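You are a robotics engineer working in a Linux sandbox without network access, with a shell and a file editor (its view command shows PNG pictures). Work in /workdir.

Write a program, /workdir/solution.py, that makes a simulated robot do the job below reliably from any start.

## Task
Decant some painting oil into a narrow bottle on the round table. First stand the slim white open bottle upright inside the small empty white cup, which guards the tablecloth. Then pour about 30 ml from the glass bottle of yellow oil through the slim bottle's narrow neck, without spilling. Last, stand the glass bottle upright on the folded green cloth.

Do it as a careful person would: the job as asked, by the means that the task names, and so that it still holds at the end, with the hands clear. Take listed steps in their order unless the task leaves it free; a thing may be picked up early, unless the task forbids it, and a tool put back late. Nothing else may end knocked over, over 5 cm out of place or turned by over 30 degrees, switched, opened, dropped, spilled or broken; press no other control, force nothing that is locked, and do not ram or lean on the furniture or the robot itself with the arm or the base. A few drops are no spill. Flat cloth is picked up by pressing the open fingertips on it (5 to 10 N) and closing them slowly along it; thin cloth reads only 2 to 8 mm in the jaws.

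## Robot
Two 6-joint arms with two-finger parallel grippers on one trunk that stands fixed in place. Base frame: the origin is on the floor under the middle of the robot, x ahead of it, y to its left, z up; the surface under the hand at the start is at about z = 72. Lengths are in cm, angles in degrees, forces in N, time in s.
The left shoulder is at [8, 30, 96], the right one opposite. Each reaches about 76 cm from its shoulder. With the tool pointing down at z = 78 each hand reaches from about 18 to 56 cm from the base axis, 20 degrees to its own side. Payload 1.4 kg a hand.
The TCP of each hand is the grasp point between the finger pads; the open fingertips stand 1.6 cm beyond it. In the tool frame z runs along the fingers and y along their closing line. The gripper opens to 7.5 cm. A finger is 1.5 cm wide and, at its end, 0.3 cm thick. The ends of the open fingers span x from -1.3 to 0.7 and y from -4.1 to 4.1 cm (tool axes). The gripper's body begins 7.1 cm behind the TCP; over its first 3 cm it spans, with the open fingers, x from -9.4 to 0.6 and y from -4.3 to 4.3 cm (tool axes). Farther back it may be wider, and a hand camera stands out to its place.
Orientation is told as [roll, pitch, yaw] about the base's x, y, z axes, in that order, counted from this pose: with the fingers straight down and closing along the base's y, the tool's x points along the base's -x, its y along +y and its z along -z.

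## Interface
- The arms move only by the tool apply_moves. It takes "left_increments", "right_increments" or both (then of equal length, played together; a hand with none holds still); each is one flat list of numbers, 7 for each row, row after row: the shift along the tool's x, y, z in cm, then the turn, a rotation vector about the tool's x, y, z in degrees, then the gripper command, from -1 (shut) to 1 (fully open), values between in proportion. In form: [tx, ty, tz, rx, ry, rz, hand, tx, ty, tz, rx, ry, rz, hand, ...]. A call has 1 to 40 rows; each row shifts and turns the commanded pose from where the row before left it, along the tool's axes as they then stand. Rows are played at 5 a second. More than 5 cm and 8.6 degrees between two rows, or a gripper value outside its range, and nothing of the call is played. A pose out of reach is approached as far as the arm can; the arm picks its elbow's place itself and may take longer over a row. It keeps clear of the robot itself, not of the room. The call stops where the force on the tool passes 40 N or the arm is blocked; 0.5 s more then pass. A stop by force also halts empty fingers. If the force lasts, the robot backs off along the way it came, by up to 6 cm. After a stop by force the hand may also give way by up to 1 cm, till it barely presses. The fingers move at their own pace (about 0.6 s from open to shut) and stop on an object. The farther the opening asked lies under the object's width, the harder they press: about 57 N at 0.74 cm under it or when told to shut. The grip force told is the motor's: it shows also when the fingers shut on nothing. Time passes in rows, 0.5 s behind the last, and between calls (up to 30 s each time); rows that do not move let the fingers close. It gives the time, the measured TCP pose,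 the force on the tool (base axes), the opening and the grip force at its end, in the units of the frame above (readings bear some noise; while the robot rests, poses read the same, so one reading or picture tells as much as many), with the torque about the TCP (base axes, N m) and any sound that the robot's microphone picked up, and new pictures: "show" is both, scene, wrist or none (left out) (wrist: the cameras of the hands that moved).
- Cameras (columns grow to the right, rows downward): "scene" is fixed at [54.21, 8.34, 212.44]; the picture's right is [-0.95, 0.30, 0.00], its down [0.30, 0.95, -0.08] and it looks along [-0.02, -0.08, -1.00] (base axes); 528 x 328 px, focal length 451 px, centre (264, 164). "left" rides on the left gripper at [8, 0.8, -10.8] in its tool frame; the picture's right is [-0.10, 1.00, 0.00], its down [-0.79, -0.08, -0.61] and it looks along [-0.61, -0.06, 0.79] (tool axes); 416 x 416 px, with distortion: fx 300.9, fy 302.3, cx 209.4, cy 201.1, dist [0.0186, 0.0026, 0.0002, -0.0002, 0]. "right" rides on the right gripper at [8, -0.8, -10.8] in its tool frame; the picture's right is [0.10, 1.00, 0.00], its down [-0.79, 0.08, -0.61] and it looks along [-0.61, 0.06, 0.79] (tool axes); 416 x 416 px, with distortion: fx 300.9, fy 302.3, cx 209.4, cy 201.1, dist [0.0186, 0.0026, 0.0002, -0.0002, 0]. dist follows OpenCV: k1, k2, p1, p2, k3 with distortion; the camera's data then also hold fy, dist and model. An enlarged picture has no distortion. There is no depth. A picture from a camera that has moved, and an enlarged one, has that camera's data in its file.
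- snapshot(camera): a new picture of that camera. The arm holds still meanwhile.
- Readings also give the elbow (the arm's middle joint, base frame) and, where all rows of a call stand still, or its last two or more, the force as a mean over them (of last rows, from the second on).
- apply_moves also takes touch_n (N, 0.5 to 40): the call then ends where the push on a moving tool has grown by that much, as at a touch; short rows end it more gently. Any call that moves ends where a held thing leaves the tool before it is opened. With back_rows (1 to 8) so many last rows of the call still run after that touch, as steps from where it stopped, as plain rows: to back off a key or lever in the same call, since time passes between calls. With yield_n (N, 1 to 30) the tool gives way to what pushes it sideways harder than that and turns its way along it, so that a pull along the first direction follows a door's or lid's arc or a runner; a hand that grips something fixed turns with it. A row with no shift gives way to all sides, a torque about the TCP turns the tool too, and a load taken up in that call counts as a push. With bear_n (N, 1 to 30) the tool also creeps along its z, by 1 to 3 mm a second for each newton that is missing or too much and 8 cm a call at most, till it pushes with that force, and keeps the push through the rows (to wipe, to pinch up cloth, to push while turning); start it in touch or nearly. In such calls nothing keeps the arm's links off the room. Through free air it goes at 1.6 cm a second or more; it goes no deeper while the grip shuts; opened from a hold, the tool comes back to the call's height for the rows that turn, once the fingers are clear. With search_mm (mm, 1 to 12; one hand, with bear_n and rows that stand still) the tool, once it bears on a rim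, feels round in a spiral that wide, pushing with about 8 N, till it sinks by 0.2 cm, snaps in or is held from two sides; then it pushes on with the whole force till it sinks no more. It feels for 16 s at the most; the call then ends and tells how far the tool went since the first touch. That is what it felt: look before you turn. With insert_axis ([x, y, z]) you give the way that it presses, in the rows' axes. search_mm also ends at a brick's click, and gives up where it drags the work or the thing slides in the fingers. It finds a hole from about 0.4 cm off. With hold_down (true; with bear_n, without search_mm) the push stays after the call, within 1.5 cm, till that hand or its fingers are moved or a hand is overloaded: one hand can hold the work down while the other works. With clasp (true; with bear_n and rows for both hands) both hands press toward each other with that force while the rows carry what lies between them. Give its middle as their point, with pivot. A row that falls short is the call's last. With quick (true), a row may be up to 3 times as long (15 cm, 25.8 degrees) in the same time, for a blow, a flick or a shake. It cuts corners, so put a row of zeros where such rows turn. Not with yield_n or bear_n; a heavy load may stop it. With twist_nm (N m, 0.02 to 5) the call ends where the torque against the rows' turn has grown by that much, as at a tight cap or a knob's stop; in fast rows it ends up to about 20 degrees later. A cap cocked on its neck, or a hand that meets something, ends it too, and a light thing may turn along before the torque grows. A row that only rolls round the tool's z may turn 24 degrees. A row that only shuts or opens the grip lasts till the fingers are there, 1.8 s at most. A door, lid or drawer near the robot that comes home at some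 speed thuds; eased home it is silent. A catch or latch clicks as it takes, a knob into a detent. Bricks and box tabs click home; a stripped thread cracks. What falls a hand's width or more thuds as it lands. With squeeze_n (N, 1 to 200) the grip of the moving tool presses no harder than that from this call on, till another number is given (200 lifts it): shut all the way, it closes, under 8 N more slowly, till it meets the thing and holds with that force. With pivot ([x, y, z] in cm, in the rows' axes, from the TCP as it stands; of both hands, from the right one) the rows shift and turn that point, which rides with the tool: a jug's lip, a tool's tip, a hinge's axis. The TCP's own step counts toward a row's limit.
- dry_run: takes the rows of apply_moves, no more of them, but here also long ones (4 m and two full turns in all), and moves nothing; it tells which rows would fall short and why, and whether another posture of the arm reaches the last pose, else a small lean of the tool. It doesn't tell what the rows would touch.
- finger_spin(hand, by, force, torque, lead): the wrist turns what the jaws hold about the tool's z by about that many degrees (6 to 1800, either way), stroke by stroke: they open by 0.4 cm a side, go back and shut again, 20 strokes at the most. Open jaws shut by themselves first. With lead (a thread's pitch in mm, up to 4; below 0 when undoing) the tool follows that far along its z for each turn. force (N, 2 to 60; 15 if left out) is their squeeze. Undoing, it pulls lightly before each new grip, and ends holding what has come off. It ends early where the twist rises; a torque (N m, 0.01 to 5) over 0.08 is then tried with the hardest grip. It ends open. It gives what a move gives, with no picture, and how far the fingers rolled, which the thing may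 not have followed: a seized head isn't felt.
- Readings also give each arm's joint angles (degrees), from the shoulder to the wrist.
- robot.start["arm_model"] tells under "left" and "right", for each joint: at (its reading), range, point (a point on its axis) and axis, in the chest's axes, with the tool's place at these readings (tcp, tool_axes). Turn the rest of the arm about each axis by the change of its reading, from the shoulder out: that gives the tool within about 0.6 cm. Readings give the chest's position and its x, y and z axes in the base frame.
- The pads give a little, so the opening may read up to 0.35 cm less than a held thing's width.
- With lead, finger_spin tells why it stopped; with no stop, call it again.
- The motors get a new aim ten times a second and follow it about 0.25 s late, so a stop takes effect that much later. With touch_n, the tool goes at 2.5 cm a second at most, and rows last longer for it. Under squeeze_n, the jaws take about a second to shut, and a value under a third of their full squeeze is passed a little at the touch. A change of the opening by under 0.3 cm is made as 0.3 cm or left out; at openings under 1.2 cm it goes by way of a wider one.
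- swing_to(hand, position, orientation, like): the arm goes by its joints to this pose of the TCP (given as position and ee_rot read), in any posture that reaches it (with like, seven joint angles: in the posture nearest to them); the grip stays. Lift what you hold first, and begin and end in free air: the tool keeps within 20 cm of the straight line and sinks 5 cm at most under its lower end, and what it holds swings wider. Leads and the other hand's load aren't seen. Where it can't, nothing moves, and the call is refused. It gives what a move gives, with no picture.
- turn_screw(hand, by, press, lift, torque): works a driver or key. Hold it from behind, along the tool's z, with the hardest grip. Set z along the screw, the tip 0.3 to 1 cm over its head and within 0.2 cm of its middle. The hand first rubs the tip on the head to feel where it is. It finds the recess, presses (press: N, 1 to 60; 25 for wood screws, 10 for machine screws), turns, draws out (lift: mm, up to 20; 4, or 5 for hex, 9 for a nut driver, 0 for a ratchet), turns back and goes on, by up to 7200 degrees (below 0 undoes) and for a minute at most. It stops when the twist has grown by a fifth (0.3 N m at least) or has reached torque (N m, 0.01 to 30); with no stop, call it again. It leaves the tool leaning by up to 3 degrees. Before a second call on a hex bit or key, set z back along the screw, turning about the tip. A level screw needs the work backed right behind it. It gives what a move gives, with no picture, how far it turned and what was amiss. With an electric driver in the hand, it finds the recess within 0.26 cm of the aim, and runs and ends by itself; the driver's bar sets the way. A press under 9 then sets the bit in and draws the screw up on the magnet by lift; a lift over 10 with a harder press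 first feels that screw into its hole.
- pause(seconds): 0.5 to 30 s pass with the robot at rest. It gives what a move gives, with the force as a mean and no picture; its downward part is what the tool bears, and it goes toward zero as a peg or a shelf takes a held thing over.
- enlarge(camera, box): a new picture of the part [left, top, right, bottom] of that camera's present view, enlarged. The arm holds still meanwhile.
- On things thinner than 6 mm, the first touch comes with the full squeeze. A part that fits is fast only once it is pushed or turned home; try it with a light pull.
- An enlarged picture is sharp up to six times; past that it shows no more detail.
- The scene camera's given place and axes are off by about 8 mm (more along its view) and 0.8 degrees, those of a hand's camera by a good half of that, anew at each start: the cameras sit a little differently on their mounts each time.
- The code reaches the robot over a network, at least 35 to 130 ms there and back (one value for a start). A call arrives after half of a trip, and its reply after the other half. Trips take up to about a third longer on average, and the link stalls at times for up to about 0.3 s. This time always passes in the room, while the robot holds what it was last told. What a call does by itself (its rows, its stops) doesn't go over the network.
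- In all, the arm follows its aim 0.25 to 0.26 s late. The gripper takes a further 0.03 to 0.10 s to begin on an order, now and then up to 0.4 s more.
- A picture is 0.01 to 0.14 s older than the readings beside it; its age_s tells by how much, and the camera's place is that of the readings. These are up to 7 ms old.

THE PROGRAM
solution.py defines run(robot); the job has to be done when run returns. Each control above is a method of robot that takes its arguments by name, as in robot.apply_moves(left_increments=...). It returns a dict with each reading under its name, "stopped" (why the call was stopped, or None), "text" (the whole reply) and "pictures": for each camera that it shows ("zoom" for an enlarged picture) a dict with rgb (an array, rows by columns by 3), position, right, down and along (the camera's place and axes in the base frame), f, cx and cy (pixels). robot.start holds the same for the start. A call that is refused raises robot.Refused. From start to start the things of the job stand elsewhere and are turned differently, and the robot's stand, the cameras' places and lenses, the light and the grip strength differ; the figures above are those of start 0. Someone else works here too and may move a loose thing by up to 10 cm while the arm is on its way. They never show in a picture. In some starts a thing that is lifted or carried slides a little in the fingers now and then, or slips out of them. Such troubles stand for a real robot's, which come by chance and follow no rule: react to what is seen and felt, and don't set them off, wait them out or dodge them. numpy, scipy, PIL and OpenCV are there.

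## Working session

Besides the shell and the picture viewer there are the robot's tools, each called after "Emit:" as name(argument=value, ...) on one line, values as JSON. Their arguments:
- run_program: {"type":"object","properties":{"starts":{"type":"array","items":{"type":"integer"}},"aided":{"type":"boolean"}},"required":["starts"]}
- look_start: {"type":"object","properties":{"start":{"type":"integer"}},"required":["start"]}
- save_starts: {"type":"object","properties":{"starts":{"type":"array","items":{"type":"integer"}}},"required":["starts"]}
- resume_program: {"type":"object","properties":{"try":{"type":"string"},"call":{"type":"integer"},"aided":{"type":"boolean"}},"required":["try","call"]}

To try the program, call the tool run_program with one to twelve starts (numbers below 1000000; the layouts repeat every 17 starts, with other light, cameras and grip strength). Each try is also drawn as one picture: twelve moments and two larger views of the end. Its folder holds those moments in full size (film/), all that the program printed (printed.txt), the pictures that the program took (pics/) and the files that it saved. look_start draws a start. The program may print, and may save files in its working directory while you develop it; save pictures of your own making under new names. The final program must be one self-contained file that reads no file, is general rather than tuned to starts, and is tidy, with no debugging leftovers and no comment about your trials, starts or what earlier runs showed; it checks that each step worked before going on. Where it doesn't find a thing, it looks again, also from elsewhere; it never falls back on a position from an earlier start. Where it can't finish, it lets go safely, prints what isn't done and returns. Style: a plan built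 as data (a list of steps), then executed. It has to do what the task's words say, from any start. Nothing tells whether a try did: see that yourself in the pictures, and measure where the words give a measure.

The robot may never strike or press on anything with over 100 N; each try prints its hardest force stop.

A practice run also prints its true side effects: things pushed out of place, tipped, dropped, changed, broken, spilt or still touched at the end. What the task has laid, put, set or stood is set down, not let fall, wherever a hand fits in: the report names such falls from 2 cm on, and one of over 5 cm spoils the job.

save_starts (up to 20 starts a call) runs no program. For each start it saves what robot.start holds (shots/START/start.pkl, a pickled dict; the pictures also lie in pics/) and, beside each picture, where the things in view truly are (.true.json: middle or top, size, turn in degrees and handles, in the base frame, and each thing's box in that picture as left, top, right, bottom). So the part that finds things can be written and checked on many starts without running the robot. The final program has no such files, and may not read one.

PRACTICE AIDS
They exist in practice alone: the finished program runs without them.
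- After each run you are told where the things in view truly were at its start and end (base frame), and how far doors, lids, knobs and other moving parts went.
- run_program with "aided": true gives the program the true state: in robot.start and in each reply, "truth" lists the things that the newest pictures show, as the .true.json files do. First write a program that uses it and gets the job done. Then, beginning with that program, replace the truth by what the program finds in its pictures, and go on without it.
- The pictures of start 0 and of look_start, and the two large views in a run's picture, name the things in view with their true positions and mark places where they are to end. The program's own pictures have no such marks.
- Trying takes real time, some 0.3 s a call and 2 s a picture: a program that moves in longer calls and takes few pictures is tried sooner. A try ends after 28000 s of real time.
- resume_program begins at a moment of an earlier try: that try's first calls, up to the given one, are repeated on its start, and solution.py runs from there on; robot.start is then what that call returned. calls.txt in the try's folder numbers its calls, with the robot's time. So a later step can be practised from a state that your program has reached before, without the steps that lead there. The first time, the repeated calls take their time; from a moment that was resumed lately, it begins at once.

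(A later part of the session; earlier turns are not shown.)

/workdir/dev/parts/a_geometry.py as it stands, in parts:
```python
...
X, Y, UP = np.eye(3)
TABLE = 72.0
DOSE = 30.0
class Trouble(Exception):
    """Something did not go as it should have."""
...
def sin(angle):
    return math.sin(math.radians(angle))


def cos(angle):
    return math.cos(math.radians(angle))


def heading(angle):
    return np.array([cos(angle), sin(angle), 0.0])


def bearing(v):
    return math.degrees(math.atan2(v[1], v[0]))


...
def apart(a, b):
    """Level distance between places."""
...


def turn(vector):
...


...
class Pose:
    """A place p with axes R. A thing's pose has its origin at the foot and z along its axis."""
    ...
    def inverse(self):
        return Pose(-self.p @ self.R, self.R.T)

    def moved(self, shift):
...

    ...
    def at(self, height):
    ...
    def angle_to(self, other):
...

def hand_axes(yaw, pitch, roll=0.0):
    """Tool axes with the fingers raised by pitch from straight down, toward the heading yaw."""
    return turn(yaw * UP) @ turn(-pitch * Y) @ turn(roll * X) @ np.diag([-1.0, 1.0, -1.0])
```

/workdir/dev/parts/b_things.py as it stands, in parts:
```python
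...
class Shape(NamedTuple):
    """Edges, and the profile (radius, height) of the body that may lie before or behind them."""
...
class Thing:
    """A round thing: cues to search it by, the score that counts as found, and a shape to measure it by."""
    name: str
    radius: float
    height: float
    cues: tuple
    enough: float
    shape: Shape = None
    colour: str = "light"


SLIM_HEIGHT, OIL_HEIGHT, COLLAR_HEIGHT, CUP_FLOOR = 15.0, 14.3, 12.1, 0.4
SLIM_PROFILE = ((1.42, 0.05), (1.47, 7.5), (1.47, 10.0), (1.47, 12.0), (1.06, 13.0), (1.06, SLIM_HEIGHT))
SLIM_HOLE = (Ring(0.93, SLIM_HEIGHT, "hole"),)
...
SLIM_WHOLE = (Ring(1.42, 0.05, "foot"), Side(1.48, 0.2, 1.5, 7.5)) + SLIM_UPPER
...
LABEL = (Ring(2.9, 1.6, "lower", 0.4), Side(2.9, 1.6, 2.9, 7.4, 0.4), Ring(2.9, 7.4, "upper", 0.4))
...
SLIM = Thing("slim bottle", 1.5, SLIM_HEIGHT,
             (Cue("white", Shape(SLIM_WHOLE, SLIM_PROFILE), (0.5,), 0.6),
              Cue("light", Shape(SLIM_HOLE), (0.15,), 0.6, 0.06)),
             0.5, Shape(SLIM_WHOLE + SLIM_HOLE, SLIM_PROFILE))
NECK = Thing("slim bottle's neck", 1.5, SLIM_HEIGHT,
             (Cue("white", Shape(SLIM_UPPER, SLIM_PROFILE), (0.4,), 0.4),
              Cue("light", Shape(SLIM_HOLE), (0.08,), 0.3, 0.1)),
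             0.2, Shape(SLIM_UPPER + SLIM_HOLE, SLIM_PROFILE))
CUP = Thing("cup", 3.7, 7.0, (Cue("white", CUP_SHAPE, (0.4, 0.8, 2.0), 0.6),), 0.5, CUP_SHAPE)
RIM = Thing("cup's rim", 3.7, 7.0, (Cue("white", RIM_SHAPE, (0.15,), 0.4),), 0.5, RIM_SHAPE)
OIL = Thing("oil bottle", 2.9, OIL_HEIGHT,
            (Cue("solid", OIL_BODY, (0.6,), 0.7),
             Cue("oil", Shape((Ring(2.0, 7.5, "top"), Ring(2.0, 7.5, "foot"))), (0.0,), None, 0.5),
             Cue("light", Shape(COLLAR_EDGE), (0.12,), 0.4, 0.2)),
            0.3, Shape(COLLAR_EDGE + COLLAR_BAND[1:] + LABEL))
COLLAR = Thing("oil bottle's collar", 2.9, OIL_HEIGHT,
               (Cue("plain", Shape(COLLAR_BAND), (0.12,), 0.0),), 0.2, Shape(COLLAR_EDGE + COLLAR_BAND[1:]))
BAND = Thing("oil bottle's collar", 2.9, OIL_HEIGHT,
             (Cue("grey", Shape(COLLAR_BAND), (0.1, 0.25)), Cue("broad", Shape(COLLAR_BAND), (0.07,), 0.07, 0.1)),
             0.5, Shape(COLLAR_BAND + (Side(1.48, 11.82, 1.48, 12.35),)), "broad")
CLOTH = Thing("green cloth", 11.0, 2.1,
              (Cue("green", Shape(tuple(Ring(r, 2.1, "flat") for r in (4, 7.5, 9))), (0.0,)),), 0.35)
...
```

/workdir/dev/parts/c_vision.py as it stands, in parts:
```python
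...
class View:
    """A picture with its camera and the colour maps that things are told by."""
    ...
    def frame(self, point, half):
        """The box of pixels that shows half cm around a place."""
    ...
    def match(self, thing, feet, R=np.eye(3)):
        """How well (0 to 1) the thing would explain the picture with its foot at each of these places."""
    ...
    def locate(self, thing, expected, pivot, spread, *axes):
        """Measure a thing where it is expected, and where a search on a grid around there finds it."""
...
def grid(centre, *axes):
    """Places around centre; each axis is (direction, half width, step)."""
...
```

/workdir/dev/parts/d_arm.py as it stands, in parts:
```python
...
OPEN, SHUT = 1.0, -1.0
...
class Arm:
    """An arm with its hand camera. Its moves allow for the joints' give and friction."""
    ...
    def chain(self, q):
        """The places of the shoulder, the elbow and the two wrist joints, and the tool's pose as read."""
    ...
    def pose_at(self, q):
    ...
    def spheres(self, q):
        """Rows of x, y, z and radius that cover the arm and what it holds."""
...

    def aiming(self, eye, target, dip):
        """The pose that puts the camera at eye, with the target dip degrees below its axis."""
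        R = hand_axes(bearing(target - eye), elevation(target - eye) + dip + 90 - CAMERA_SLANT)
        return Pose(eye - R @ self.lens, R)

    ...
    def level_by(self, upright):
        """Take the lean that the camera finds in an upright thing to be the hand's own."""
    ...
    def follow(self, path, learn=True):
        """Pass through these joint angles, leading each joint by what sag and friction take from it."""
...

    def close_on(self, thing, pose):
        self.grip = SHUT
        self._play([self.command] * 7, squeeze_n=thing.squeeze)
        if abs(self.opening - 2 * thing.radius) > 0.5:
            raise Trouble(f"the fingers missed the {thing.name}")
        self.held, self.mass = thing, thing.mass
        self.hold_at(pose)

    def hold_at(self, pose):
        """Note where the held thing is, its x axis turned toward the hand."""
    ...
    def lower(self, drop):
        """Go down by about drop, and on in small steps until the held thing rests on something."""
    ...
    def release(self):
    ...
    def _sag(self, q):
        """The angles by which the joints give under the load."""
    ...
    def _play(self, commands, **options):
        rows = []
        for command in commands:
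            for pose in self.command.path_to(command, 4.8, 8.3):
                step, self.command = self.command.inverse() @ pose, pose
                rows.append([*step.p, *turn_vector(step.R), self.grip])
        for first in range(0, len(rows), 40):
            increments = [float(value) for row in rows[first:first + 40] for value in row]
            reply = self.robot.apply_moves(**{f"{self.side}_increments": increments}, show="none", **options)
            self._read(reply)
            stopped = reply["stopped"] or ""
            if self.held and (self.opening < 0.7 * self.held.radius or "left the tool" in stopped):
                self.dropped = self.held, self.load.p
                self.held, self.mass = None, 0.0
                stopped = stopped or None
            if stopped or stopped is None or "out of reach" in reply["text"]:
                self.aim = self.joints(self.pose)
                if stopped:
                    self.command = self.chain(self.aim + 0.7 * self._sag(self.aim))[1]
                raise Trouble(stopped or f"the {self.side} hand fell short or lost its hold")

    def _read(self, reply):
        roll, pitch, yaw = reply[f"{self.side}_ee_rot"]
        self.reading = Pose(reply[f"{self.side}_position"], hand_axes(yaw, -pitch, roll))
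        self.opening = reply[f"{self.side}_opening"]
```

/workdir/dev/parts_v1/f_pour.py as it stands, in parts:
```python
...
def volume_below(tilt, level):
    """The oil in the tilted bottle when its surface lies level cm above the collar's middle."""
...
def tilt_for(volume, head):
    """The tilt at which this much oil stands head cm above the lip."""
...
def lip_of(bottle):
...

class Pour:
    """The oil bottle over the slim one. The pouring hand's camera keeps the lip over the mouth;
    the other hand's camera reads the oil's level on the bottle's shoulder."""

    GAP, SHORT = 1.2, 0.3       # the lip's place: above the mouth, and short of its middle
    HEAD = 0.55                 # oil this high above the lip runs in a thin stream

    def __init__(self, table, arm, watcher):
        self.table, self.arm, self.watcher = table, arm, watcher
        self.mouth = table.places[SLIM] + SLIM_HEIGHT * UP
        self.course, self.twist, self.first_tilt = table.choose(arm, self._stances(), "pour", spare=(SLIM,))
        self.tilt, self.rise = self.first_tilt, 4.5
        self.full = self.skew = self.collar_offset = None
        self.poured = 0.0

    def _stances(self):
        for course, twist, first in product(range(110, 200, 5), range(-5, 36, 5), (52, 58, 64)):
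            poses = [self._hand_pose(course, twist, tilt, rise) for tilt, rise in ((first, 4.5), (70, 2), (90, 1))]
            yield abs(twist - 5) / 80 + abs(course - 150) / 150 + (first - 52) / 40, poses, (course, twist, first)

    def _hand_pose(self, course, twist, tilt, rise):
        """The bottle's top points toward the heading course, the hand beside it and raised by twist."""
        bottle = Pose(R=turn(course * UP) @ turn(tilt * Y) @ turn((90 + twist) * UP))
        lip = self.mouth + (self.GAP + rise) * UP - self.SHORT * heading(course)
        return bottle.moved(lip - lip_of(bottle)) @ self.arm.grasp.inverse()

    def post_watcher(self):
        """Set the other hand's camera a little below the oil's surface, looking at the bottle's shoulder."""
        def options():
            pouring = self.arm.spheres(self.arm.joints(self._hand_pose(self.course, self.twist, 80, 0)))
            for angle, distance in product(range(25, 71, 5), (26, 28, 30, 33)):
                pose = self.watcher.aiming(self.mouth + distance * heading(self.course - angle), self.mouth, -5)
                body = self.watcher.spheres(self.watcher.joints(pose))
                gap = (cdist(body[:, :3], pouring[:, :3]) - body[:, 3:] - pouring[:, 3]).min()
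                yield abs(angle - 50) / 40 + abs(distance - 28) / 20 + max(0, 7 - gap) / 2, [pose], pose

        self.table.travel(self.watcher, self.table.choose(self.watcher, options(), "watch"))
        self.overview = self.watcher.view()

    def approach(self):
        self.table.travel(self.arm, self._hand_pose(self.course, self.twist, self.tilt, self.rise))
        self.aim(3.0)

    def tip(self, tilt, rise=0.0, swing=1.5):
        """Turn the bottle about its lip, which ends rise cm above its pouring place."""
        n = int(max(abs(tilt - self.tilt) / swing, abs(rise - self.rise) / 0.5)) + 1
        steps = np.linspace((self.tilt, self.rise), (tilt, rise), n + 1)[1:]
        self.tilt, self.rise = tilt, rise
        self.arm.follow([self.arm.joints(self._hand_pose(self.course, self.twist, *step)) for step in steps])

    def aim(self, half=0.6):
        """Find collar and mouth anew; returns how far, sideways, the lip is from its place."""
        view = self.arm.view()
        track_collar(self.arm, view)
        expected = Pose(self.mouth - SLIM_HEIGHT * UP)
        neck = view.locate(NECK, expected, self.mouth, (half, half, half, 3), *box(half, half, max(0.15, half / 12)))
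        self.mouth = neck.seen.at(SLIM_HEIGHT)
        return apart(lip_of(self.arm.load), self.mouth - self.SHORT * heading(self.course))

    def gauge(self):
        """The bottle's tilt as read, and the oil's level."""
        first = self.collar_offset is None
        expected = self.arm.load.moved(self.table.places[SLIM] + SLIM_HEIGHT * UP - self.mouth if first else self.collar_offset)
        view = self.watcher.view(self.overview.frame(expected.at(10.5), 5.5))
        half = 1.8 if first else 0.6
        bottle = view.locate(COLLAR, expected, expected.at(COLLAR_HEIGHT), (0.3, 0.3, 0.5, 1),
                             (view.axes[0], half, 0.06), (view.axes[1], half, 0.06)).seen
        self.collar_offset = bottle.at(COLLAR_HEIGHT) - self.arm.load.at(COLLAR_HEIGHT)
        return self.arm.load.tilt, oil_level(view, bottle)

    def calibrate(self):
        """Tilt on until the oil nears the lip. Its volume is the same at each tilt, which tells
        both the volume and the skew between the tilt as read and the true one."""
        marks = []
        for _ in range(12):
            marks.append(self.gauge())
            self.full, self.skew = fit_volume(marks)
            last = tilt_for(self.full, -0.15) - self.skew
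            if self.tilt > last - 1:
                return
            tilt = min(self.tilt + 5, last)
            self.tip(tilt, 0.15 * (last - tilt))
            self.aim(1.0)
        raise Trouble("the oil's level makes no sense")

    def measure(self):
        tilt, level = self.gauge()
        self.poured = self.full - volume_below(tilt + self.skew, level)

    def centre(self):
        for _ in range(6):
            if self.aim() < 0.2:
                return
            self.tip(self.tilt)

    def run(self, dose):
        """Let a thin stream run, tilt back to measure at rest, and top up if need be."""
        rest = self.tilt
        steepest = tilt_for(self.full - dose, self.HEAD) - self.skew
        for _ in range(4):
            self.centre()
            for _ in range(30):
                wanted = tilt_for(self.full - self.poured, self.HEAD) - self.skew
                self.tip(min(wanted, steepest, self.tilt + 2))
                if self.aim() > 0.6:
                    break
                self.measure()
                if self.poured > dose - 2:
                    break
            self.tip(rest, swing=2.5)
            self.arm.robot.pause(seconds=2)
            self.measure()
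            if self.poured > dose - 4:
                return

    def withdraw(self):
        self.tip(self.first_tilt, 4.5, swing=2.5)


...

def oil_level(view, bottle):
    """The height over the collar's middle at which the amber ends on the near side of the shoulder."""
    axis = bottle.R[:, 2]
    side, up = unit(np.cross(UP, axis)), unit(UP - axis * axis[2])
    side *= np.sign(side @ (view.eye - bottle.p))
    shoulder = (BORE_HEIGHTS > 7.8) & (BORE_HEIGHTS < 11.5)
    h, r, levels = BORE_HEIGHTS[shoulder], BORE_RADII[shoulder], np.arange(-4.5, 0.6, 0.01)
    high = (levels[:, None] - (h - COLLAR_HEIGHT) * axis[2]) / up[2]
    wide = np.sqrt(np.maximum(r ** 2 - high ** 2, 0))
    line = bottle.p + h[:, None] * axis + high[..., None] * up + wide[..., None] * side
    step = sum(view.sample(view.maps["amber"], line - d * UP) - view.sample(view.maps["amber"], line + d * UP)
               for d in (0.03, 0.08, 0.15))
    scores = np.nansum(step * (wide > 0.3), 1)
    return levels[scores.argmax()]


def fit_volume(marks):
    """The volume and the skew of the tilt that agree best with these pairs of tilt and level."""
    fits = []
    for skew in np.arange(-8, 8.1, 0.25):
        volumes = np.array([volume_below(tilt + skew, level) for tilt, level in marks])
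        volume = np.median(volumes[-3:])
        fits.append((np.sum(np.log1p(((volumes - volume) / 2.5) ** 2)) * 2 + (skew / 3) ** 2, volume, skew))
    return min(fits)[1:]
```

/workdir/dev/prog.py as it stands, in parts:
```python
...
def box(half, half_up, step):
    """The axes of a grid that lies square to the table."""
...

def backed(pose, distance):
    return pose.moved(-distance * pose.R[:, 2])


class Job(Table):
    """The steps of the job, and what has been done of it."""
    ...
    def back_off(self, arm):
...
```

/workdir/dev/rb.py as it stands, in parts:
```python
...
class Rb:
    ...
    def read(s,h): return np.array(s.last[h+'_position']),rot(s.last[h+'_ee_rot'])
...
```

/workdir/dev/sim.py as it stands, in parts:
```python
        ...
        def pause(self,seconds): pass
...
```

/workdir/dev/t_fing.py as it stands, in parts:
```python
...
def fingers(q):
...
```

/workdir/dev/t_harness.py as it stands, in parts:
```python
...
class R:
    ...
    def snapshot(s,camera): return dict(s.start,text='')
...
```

```bash
cd /workdir/dev; python - <<'E'
def sub(f,a,b):
    s=open(f).read();assert s.count(a)==1,(f,a,s.count(a));open(f,'w').write(s.replace(a,b))
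f='parts/d_arm.py'
s=open(f).read()
a=s.index('            stopped = reply["stopped"] or ""');b=s.index('    def _read(')
s=s[:a]+'''            trouble = reply["stopped"] or ""
            if self.held and (self.opening < 0.7 * self.held.radius or "left the tool" in trouble):
                trouble, self.held, self.mass = f"the {self.held.name} slipped out", None, 0.0
            if trouble:
                self.aim = self.joints(self.pose)
                if reply["stopped"]:
                    self.command = self.chain(self.aim + 0.7 * self._sag(self.aim))[1]
                raise Trouble(trouble)

'''+s[b:]
open(f,'w').write(s)
sub(f,'''    def aiming(self, eye, target, dip):
        """The pose that puts the camera at eye, with the target dip degrees below its axis."""
        R = hand_axes(bearing(target - eye), elevation''','''    def aiming(self, eye, target, dip, aside=0.0):
        """The pose that puts the camera at eye, with the target dip degrees below its axis and aside of it."""
        R = hand_axes(bearing(target - eye) + aside, elevation''')
sub(f,'''    def close_on(self''','''    def back_off(self):
        """Leave what is between the fingers, upward and back."""
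        start = self.pose_at(self.aim)
        goals = [backed(start, back).moved(up * UP) for back, up in ((3, 8), (6, 5), (10, 0))]
        self.line(next((goal for goal in goals if self.slack(self.joints(goal)) > 0), goals[-1]))

    def close_on(self''')
sub('parts/a_geometry.py','''def hand_axes(''','''def backed(pose, distance):
    return pose.moved(-distance * pose.R[:, 2])


def hand_axes(''')
f='parts/b_things.py'
sub(f,'''    colour: str = "light"
''','''    colour: str = "light"
    mass: float = 0.0
    squeeze: float = 0.0
''')
sub(f,'''0.5, Shape(SLIM_WHOLE + SLIM_HOLE, SLIM_PROFILE))''','''0.5, Shape(SLIM_WHOLE + SLIM_HOLE, SLIM_PROFILE), mass=0.02, squeeze=20)''')
sub(f,'''COLLAR_BAND[1:] + LABEL))''','''COLLAR_BAND[1:] + LABEL), mass=0.32, squeeze=200)''')
E
cat > parts/e_table.py <<'E'


# ---------------------------------------------------------------- the table: finding things and ways

class Table:
    """Knows where things stand, and moves the arms among them."""

    CENTRE = np.array([55.0, 2.0, TABLE])

    def __init__(self, robot):
        self.robot = robot
        self.arms = self.left, self.right = Arm(robot, "left"), Arm(robot, "right")
        self.places = {}
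        self.offset = np.zeros(3)   # from where the scene camera has things to where the hands find them
        self.marks = {}             # how well each thing matched when it was found
        self.doubts = []            # places where a close look did not confirm a thing
        self.unsure = set()
        self.nested = False         # the slim bottle is in the cup

    def note(self, thing, place):
        if thing is CUP and self.nested:
            self.places[SLIM] = self.places[SLIM] + place - self.places[CUP]
        self.places[thing] = place
        self.unsure.discard(thing)

    def loose(self):
        """The things that stand on the table by themselves."""
        away = [arm.held for arm in self.arms] + [SLIM] * self.nested
        return [thing for thing in (OIL, CUP, SLIM, CLOTH) if thing not in away]

    def missing(self):
        return [thing for thing in self.loose() if thing not in self.places or thing in self.unsure]

    def survey(self):
        """Search the whole table for the missing things, from one view after another."""
        feet = grid(self.CENTRE, (X, 27, 0.5), (Y, 38, 0.5))
        for view, offset in self._overviews():
            for thing in self.missing():
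                score, place = self._search(view, thing, feet, offset)
                if score > thing.enough:
                    self.note(thing, place)
                    self.marks.setdefault(thing, score)
            if not self.missing():
                return
        raise Trouble(f"the {self.missing()[0].name} is not to be seen")

    def watch(self):
        """Follow things that have been moved, as far as the scene camera shows them."""
        view = self.scene()
        for thing in self.loose():
            feet = grid([*(self.places[thing] - self.offset)[:2], TABLE], (X, 12, 0.5), (Y, 12, 0.5))
            score, place = self._search(view, thing, feet, self.offset)
            if score > max(thing.enough, 0.85 * self.marks[thing]):
                self.note(thing, place)

    def scene(self):
        return View(self.robot.snapshot(camera="scene")["pictures"]["scene"])

    def _search(self, view, thing, feet, offset):
        scores, places = view.match(thing, feet), feet + offset
        for other in set(self.loose()) - set(self.missing()) - {thing}:
            if CLOTH not in (thing, other):
                scores[apart(places, self.places[other]) < 4.0] = 0
        for doubted, place in self.doubts:
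            if doubted is thing and thing in self.unsure:
                scores[apart(places, place) < 4.5] *= 0.85
        return scores.max(), places[scores.argmax()]

    def _overviews(self):
        yield self.scene(), self.offset
        free = [arm for arm in self.arms if not arm.held]
        for arm in free:
            self.park(arm)
        yield self.scene(), self.offset
        for arm in free:
            self.take_viewpoint(arm, self.CENTRE, 48, 50, dip=8)
            view = arm.view()
            self.park(arm)
            yield view, np.zeros(3)

    def sight(self, arm, thing, half, lean=3.0, view=None):
        """Measure a standing thing with a hand's camera, half cm around where it is thought to be."""
        view, expected = view or arm.view(), Pose(self.places[thing])
        axes = box(half, min(half, 2.5), min(0.5, half / 6))
        try:
            sighting = view.locate(thing, expected, arm.pose.p, (half, half, 0.8, lean), *axes)
        except Trouble:
            self.doubts.append((thing, expected.p))
            self.unsure.add(thing)
            raise
        self.note(thing, sighting.place)
        return sighting

    def inspect(self, arm, thing, distance=31, rise=35):
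        """Take a close look at a thing, following it if it is moved; returns the view that shows it."""
        for _ in range(4):
            before = self.places[thing]
            self.take_viewpoint(arm, before + 0.55 * thing.height * UP, distance, rise, 10, subject=(thing,))
            self.watch()
            expected = self.places[thing]
            if apart(expected, before) > 4.5:
                continue
            view = arm.view()
            try:
                sighting = self.sight(arm, thing, 4.5, view=view)
            except Trouble:
                sighting = self.sight(arm, thing, 13, view=view)
            if apart(sighting.place, expected) < 5:
                shift = (sighting.place - expected) * [1, 1, 0]
                self.offset = self.offset + shift
                for other in set(self.loose()) - {thing}:
                    self.note(other, self.places[other] + shift)
                arm.level_by(sighting.seen)
                return
        raise Trouble(f"the {thing.name} does not stay in place")

    def room(self, arm, spheres, spare=()):
        """The least distance from these spheres to the table, the things not spared and the other arm."""
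        centres, radii = spheres[:, :3], spheres[:, 3]
        gaps = [centres[:, 2] - TABLE]
        for thing, place in self.places.items():
            if thing not in spare and thing is not CLOTH:
                out, over = apart(centres, place) - thing.radius, centres[:, 2] - TABLE - thing.height
                gaps.append(np.where(out > 0, np.hypot(out, np.maximum(over, 0)), np.maximum(out, over)))
        other = self.left if arm is self.right else self.right
        body = other.spheres(other.aim)
        gaps.append((cdist(centres, body[:, :3]) - body[:, 3]).min(1) - 1.5)
        return (np.min(gaps, 0) - radii).min()

    def choose(self, arm, options, purpose, spare=()):
        """Of options (penalty, poses, result), the result whose poses leave the arm most slack and room."""
        ranked = []
        for penalty, poses, result in options:
            joints = [arm.joints(pose) for pose in poses]
            slack = min(map(arm.slack, joints))
            if slack > 0:
                ranked.append((min(slack, 12) / 12 - penalty, joints, result))
        best, choice = -math.inf, None
        for worth, joints, result in sorted(ranked, key=lambda entry: -entry[0]):
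            if worth > best:
                room = min(self.room(arm, arm.spheres(q), spare) for q in joints)
                worth -= 2 * max(0, 1 - room / 3)
                if room > 0.2 and worth > best:
                    best, choice = worth, result
        if choice is None:
            raise Trouble(f"the {arm.side} hand cannot get into place to {purpose}")
        return choice

    def take_viewpoint(self, arm, target, distance, rise, dip, subject=()):
        """Bring a camera to look at target from about this distance and angle above it, past what the hand holds."""
        def options():
            home = bearing(arm.base - target)
            for swerve, farther, higher in product(range(-40, 41, 10), (0, 4, -3, 8, 14), (0, 10, 20, -7)):
                way = cos(rise + higher) * heading(home + swerve) + sin(rise + higher) * UP
                line = np.array([(*(target + d * way), 4.0) for d in range(9, 24, 3)])
                hidden = max(0.0, -self.room(arm, line, subject))
                for aside in (-20, 20) if arm.held else (0,):
                    pose = arm.aiming(target + (distance + farther) * way, target, dip, aside)
                    yield abs(swerve + aside) / 200 + abs(farther) / 25 + abs(higher) / 40 + hidden / 3, [pose], pose

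        self.travel(arm, self.choose(arm, options(), "look"))

    def park(self, arm):
        self.travel(arm, Pose(arm.base * [0, 1.1, 0] + [31, 0, TABLE + 27], hand_axes(0, 0)))

    def travel(self, arm, goal):
        """Go to a pose by the way, direct or raised or drawn in, that keeps best clear of everything."""
        def detours(pose):
            inward = heading(bearing(arm.base - pose.p))
            shifts = (7 * UP, 14 * UP, 10 * inward, 9 * inward + 9 * UP, -10 * pose.R[:, 2])
            joints = [arm.joints(pose.moved(shift)) for shift in shifts]
            return [[]] + [[q] for q in joints if arm.slack(q) > 0]

        def rooms(route):
            return np.array([self.room(arm, arm.spheres(q)) for q in joint_path(route, 4.0)])

        def cost(route):
            samples = joint_path(route, 4.0)
            tipped = sum((arm.pose_at(q) @ arm.grasp).tilt > steepest for q in samples) if arm.held else 0
            return np.sum(np.maximum(5 - rooms(route), 0) ** 3) + 200 * tipped + 0.5 * len(samples)

        end = arm.joints(goal)
        if np.abs(end - arm.aim).max() < 0.5:
            return
        steepest = arm.held and max(45, arm.load.tilt, (goal @ arm.grasp).tilt) + 2
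        ways = product(detours(arm.pose_at(arm.aim)), detours(goal))
        routes = [[arm.aim, *first, *last, end] for first, last in ways]
        route = routes[0] if cost(routes[0]) < 30 else min(routes, key=cost)
        gaps = rooms(route)
        if gaps.min() < min(0, gaps[0], gaps[-1]) - 0.3:
            raise Trouble(f"the {arm.side} hand finds no free way")
        arm.follow(joint_path(route, 2.0 if arm.held else 3.5, eased=True))


def joint_path(route, step, eased=False):
    """Joint angles along a route, about step degrees apart; eased, it starts and ends slowly."""
    marks = np.cumsum([0] + [np.max(np.abs(b - a) * [1, 1, 1, 0.7, 0.7, 0.5]) for a, b in zip(route, route[1:])])
    shares = np.linspace(0, 1, int(marks[-1] / step * (1.4 if eased else 1)) + 3)
    if eased:
        shares = (1 - np.cos(np.pi * shares)) / 2
    return np.transpose([np.interp(shares * marks[-1], marks, joint) for joint in np.transpose(route)])
E
python - <<'E'
f='/workdir/dev/parts/f_pour.py'
s=open(f).read()
a=s.index('class Pour:');b=s.index('def oil_level(');c=s.index('def fit_volume(')
s=s[:a]+'''class Pour:
    """The oil bottle over the slim one. The pouring hand's camera keeps the lip over the mouth;
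    the other hand's camera reads the oil's level on the bottle's shoulder."""

    GAP, SHORT = 1.2, 0.45                  # the lip's place: above the mouth, and short of its middle
    DROOP = 2.0                             # the loaded hand lies about this much lower than it reads
    STILL, TRICKLE, STREAM = -0.25, 0.3, 0.95       # heights of the oil above the lip

    def __init__(self, table, arm, watcher):
        self.table, self.arm, self.watcher = table, arm, watcher
        self.mouth = table.places[SLIM] + (SLIM_HEIGHT + self.DROOP) * UP
        self.course, self.twist, self.first_tilt = table.choose(arm, self._stances(), "pour", spare=(SLIM,))
        self.tilt, self.rise = self.first_tilt, 4.5
        self.overview = self.collar_offset = self.full = None
        self.poured = 0.0

    def _stances(self):
        for course, twist, first in product(range(110, 200, 5), range(-5, 36, 5), (52, 58, 64)):
            poses = [self._hand_pose(course, twist, tilt, rise) for tilt, rise in ((first, 4.5), (70, 2), (90, 0))]
            yield abs(twist - 5) / 80 + abs(course - 150) / 150 + (first - 52) / 40, poses, (course, twist, first)

    def _hand_pose(self, course, twist, tilt, rise):
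        """The bottle's top points toward the heading course, the hand beside it and raised by twist."""
        bottle = Pose(R=turn(course * UP) @ turn(tilt * Y) @ turn((90 + twist) * UP))
        lip = self.mouth + (self.GAP + rise) * UP - self.SHORT * heading(course)
        return bottle.moved(lip - lip_of(bottle)) @ self.arm.grasp.inverse()

    def post_watcher(self):
        """Set the other hand's camera a little below the oil's surface, looking at the bottle's shoulder."""
        def options():
            target = self.table.places[SLIM] + (SLIM_HEIGHT - 0.3) * UP
            pouring = self.arm.spheres(self.arm.joints(self._hand_pose(self.course, self.twist, 80, 0)))
            for angle, distance in product(range(25, 71, 5), (26, 28, 30, 33)):
                pose = self.watcher.aiming(target + distance * heading(self.course - angle), target, -5)
                body = self.watcher.spheres(self.watcher.joints(pose))
                gap = (cdist(body[:, :3], pouring[:, :3]) - body[:, 3:] - pouring[:, 3]).min()
                yield abs(angle - 50) / 40 + abs(distance - 28) / 20 + max(0, 7 - gap) / 2, [pose], pose

        self.table.travel(self.watcher, self.table.choose(self.watcher, options(), "watch"))
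        self.overview = self.watcher.view()

    def approach(self):
        self.mouth = self.table.places[SLIM] + (SLIM_HEIGHT + self.DROOP) * UP
        self.table.travel(self.arm, self._hand_pose(self.course, self.twist, self.tilt, self.rise))
        self.aim(3.5)

    def tip(self, tilt, rise=0.0, swing=1.5):
        """Turn the bottle about its lip, which ends rise cm above its pouring place."""
        n = int(max(abs(tilt - self.tilt) / swing, abs(rise - self.rise) / 0.5)) + 1
        steps = np.linspace((self.tilt, self.rise), (tilt, rise), n + 1)[1:]
        self.tilt, self.rise = tilt, rise
        self.arm.follow([self.arm.joints(self._hand_pose(self.course, self.twist, *step)) for step in steps])

    def aim(self, half=0.6):
        """Find collar and mouth anew; returns how far, sideways, the lip is from its place."""
        view = self.arm.view()
        track_collar(self.arm, view)
        expected = Pose(self.mouth - SLIM_HEIGHT * UP)
        neck = view.locate(NECK, expected, self.mouth, (half, half, half, 3), *box(half, half, max(0.15, half / 12)))
        self.mouth = neck.seen.at(SLIM_HEIGHT)
        return apart(lip_of(self.arm.load), self.mouth - self.SHORT * heading(self.course))

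    def gauge(self):
        """The volume of the oil in the bottle."""
        half, offset = 0.8, self.collar_offset
        if offset is None:
            half, offset = 2.0, self.table.places[SLIM] + SLIM_HEIGHT * UP - self.mouth
        expected, self.collar_offset = self.arm.load.moved(offset), None
        view = self.watcher.view(self.overview.frame(expected.at(10.5), 5.5))
        bottle = view.locate(BAND, expected, expected.at(COLLAR_HEIGHT), (0.3, 0.3, 0.5, 2),
                             (view.axes[0], half, 0.06), (view.axes[1], half, 0.06)).seen
        self.collar_offset = bottle.at(COLLAR_HEIGHT) - self.arm.load.at(COLLAR_HEIGHT)
        return volume_below(self.arm.load.tilt, oil_level(view, bottle))

    def measure(self):
        return float(np.median([self.gauge() for _ in range(3)]))

    def settle(self):
        """Tilt on and come down until the oil stands just below the lip, and measure it there."""
        volumes = []
        for _ in range(14):
            volumes.append(self.gauge())
            last = tilt_for(max(volumes[-2:]), self.STILL)
            if self.tilt > last - 1 and self.rise == 0 and np.ptp(volumes[-2:]) < 8:
                self.full = self.measure()
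                return
            tilt = min(self.tilt + 5, last)
            self.tip(tilt, min(self.rise, 0.15 * max(0.0, last - tilt - 2)))
            self.aim(1.0)
        raise Trouble("the oil's level makes no sense")

    def centre(self):
        for _ in range(6):
            if self.aim(1.0) < 0.25:
                return
            self.tip(self.tilt)
        raise Trouble("the lip does not come over the mouth")

    def stream(self, amount):
        """Tilt on slowly until this much has left the bottle, or the lip is off its place."""
        left = self.full - self.poured
        for _ in range(45):
            pace = 0.6 if self.poured > 3 else 1.0
            onward = max(self.tilt + pace, min(self.tilt + 2.5, tilt_for(left, self.TRICKLE)))
            self.tip(min(onward, tilt_for(left, self.STREAM)))
            if self.aim() > 0.65:
                return
            left = float(np.clip(self.gauge(), left - 7, left + 3))
            self.poured = self.full - left
            if self.poured > amount:
                return

    def run(self, dose):
        """Let a thin stream run, tilt back to measure at rest, and top up if need be."""
        rest = self.tilt
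        for _ in range(6):
            self.centre()
            try:
                self.stream(dose - 3)
            except Trouble as trouble:
                print(f"pouring is broken off: {trouble}")
                if not self.arm.held:
                    raise
            self.tip(rest, swing=2.5)
            self.arm.robot.pause(seconds=2)
            self.poured = self.full - self.measure()
            if self.poured > dose - 3.5:
                return
        raise Trouble("the oil does not run")

    def withdraw(self):
        self.tip(min(self.tilt, self.first_tilt), 4.5, swing=2.5)


def track_collar(arm, view):
    """Follow the oil bottle as it slides in the fingers, by its collar."""
    load, spread = arm.load, (0.5, 0.5, 0.5, 0.5)
    try:
        seen = view.locate(COLLAR, load, arm.pose.p, spread, *box(0.6, 0.6, 0.15)).seen
    except Trouble:
        x, y, z = load.R.T
        seen = view.locate(COLLAR, load, arm.pose.p, (1, 1, 1, 5), (x, 2, 0.15), (y, 0.3, 0.15), (z, 3, 0.3)).seen
    if np.linalg.norm(seen.at(COLLAR_HEIGHT) - load.at(COLLAR_HEIGHT)) > 0.12:
        arm.hold_at(seen)


'''+s[b:c].rstrip()+'\n'
open(f,'w').write(s)
E
cat > parts/g_job.py <<'E'


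# ---------------------------------------------------------------- the job

def front_grasps(arm, foot):
    """Fingers pointing away from the shoulder and slanting down, the camera below them."""
    for swerve, pitch in product(range(-40, 41, 10), range(45, 81, 5)):
        R = hand_axes(bearing(foot - arm.base) + swerve, pitch)
        yield abs(swerve) / 100 + (pitch - 45) / 80, Pose(foot + 10.0 * UP, R)


def side_grasps(arm, foot):
    """Fingers pointing to the robot's left and slanting down, the camera over the bottle's mouth."""
    for yaw, slant in product(range(50, 141, 2), (42, 36, 48)):
        yield abs(slant - 42) / 20 + abs(yaw - 90) / 200, Pose(foot + 7.4 * UP, hand_axes(yaw + 180, slant - 90))


def track_slim(arm, view):
    """Follow the slim bottle as it slides in the fingers."""
    load = arm.load
    x, _, z = load.R.T
    seen = view.locate(SLIM, load, arm.pose.p, (0.5, 0.5, 1, 5), (x, 0.5, 0.25), (z, 4, 0.25)).seen
    if max(np.linalg.norm(seen.at(h) - load.at(h)) for h in (0, SLIM_HEIGHT)) > 0.6:
        arm.hold_at(seen)


class Job(Table):
    """The steps of the job, and what has been done of it."""

    def __init__(self, robot):
        super().__init__(robot)
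        self.origins, self.stood, self.poured = {}, set(), 0.0
        self.upset = self.clear = False

    def pick(self, arm, thing, grasps, lift):
        """Close in on a thing with a look at each stage, grip it and lift it."""
        def choose(reluctance):
            options = ((penalty + reluctance * pose.angle_to(arm.pose),
                        [backed(pose, 10), backed(pose, 5), pose, pose.moved(lift * UP)], pose)
                       for penalty, pose in grasps(arm, self.places[thing]))
            return self.choose(arm, options, f"take the {thing.name}", spare=(thing,))

        self.inspect(arm, thing)
        grasp = choose(0)
        for _ in range(4):
            self.travel(arm, backed(grasp, 10))
            arm.level_by(self.sight(arm, thing, 3.0, 2.5).seen)
            grasp = choose(1 / 30)
            if grasp.angle_to(arm.pose) < 10 and np.linalg.norm(backed(grasp, 10).p - arm.pose.p) < 3:
                break
        else:
            raise Trouble(f"the hand does not line up with the {thing.name}")
        grasp = grasp.moved(-self.places[thing])
        for distance, half, lean in ((5, 1.5, 1.0), (0, 1.0, 0.3)):
            arm.line(backed(grasp, distance).moved(self.places[thing]))
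            arm.level_by(self.sight(arm, thing, half, lean).seen)
        arm.line(grasp.moved(self.places[thing]))
        arm.close_on(thing, Pose(self.places[thing]))
        self.origins[thing] = self.places.pop(thing)
        arm.line(arm.pose_at(arm.aim).moved(lift * UP), stride=0.8)

    def carry_to(self, arm, spots, height, spare=()):
        """Bring the held thing upright to height above one of the spots (penalty, foot), turned as suits the arm."""
        def options():
            for (penalty, foot), yaw in product(spots, range(0, 360, 4)):
                pose = Pose(foot, turn(yaw * UP)) @ arm.grasp.inverse()
                crosswise = abs(bearing(pose.R[:, 2]) - bearing(foot - arm.base))
                yield penalty + crosswise / 100, [pose.moved(height * UP), pose.moved(0.5 * UP)], pose

        pose = self.choose(arm, options(), f"set the {arm.held.name} down", spare)
        self.travel(arm, pose.moved(height * UP))

    def set_down(self, arm, level):
        thing = arm.held
        arm.lower(arm.load.p[2] - level)
        self.places[thing] = arm.load.p
        arm.release()
        arm.back_off()

    def put_back(self, arm):
        self.carry_to(arm, [(0, self.origins[arm.held])], 5)
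        self.set_down(arm, TABLE)

    def pick_slim(self):
        self.pick(self.left, SLIM, front_grasps, 11.0)

    def lower_slim(self):
        arm = self.left
        track_slim(arm, arm.view())
        self.inspect(arm, CUP, 26, 45)
        track_slim(arm, arm.view())
        floor = self.places[CUP] + CUP_FLOOR * UP
        self.carry_to(arm, [(0, floor)], 9.5, spare=(CUP,))
        arm.line((Pose(floor + 4 * UP, turn(bearing(arm.load.R[:, 0]) * UP)) @ arm.grasp.inverse()), 0.6)
        for _ in range(4):
            view = arm.view()
            track_slim(arm, view)
            cup = view.locate(RIM, Pose(self.places[CUP]), arm.pose.p, (1, 1, 0.6, 0.5), *box(2, 1.2, 0.2))
            self.places[CUP] = cup.place
            miss = (cup.place - arm.load.p) * [1, 1, 0]
            if np.linalg.norm(miss) < 0.45:
                break
            arm.line(arm.pose_at(arm.aim).moved(miss), 0.4)
        else:
            raise Trouble("the slim bottle does not line up with the cup")
        self.set_down(arm, cup.place[2] + CUP_FLOOR)
        self.nested = True

    def check_slim(self, arm, view):
        """See that the slim bottle stands upright in the cup; returns the bottle as seen."""
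        cup = self.sight(arm, CUP, 4, view=view)
        expected = Pose(cup.seen.at(CUP_FLOOR), cup.seen.R)
        bottle = view.locate(NECK, expected, expected.p, (0.7, 0.7, 0.2, 2), *box(1.5, 0, 0.3)).seen
        self.places[SLIM] = cup.place + (bottle.p - cup.seen.p) @ cup.seen.R
        if (cup.seen.inverse() @ bottle).tilt > 7:
            raise Trouble("the slim bottle leans in the cup")
        return bottle

    def confirm_slim(self):
        for distance, rise in ((29, 25), (33, 38), (33, 15)):
            self.take_viewpoint(self.left, self.places[CUP] + 8 * UP, distance, rise, 5, subject=(CUP, SLIM))
            try:
                self.check_slim(self.left, self.left.view())
            except Trouble as trouble:
                print(f"looking again: {trouble}")
                continue
            self.stood.add(SLIM)
            return
        self.nested = False
        self.unsure.add(SLIM)
        raise Trouble("the slim bottle does not stand in the cup")

    def pick_oil(self):
        self.park(self.left)
        self.pick(self.right, OIL, side_grasps, 7.0)
        track_collar(self.right, self.right.view())

    def pour(self):
        self.watch()
        pour = Pour(self, self.right, self.left)
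        for _ in range(2):
            pour.post_watcher()
            self.left.level_by(self.check_slim(self.left, pour.overview))
        pour.overview = self.left.view()
        pour.approach()
        try:
            pour.settle()
            pour.run(DOSE - self.poured)
        finally:
            self.poured += pour.poured
            if self.right.held:
                pour.withdraw()

    def sight_cloth(self, arm):
        feet = grid(self.places[CLOTH], (X, 12, 0.5), (Y, 12, 0.5))
        scores = arm.view().match(CLOTH, feet)
        if scores.max() < 0.2:
            self.unsure.add(CLOTH)
            raise Trouble("the green cloth is not where it was expected")
        self.places[CLOTH] = feet[scores.argmax()]

    def stand_oil(self):
        arm = self.right
        self.watch()
        for _ in range(3):
            top = self.places[CLOTH] + CLOTH.height * UP
            inward = heading(bearing(self.CENTRE - top))
            spots = [(0, top + inward)] + [(0.3, top + 2.5 * heading(angle)) for angle in range(0, 360, 60)]
            self.carry_to(arm, spots, 7)
            self.sight_cloth(arm)
            if apart(self.places[CLOTH], top) < 2:
                break
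        if apart(self.places[CLOTH], arm.load.p) > 4.5:
            raise Trouble("the oil bottle does not line up with the cloth")
        track_collar(arm, arm.view())
        self.set_down(arm, TABLE + CLOTH.height)
        if self.sight(arm, OIL, 2).seen.tilt > 12:
            raise Trouble("the oil bottle does not stand upright")
        self.stood.add(OIL)

    def clear_hands(self):
        for arm in self.arms:
            if not arm.held:
                self.park(arm)
        self.clear = True

    def regroup(self):
        """After a setback: free the fingers, lift what is held and clear the view."""
        for arm in self.arms:
            if not arm.held and arm.grip == SHUT:
                arm.release()
            if arm.held:
                clearance = TABLE + 9 - arm.load.p[2]
                if clearance > 0:
                    arm.line(arm.pose_at(arm.aim).moved(clearance * UP), 0.8)
            else:
                if arm.pose.p[2] < TABLE + 16:
                    arm.back_off()
                self.park(arm)
        self.upset = False

    def give_up(self):
        for arm in self.arms:
            for act in (self.put_back,) * bool(arm.held) + (self.park,):
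                try:
                    act(arm)
                except (Trouble, self.robot.Refused) as trouble:
                    print(f"the {arm.side} hand stays where it is: {trouble}")
                    break


class Step(NamedTuple):
    name: str
    act: Callable
    done: Callable


PLAN = [
    Step("free the hands after a setback", Job.regroup, lambda job: not job.upset),
    Step("find the things", Job.survey, lambda job: not job.missing()),
    Step("pick up the slim bottle", Job.pick_slim, lambda job: job.left.held is SLIM or job.nested),
    Step("stand the slim bottle in the cup", Job.lower_slim, lambda job: job.nested),
    Step("see that it stands upright", Job.confirm_slim, lambda job: SLIM in job.stood),
    Step("pick up the oil bottle", Job.pick_oil, lambda job: job.right.held is OIL or OIL in job.stood),
    Step("pour 30 ml into the slim bottle", Job.pour, lambda job: job.poured > DOSE - 4),
    Step("stand the oil bottle on the cloth", Job.stand_oil, lambda job: OIL in job.stood),
    Step("take the hands clear", Job.clear_hands, lambda job: job.clear),
]


def run(robot):
    """Work at the first step of the plan that is not done, until all are or one keeps failing."""
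    job, setbacks = Job(robot), Counter()
    while open_steps := [step for step in PLAN if not step.done(job)]:
        step = open_steps[0]
        if setbacks[step] >= 5:
            job.give_up()
            print("not done:", "; ".join(step.name for step in open_steps))
            return
        print(step.name)
        try:
            step.act(job)
        except (Trouble, robot.Refused) as trouble:
            print(f"setback: {trouble}")
            setbacks[step] += 1
            job.upset = True
    print(f"done, with about {job.poured:.0f} ml poured")
E
./build.sh; python -c "import prog"
```

```text
(no output)
```

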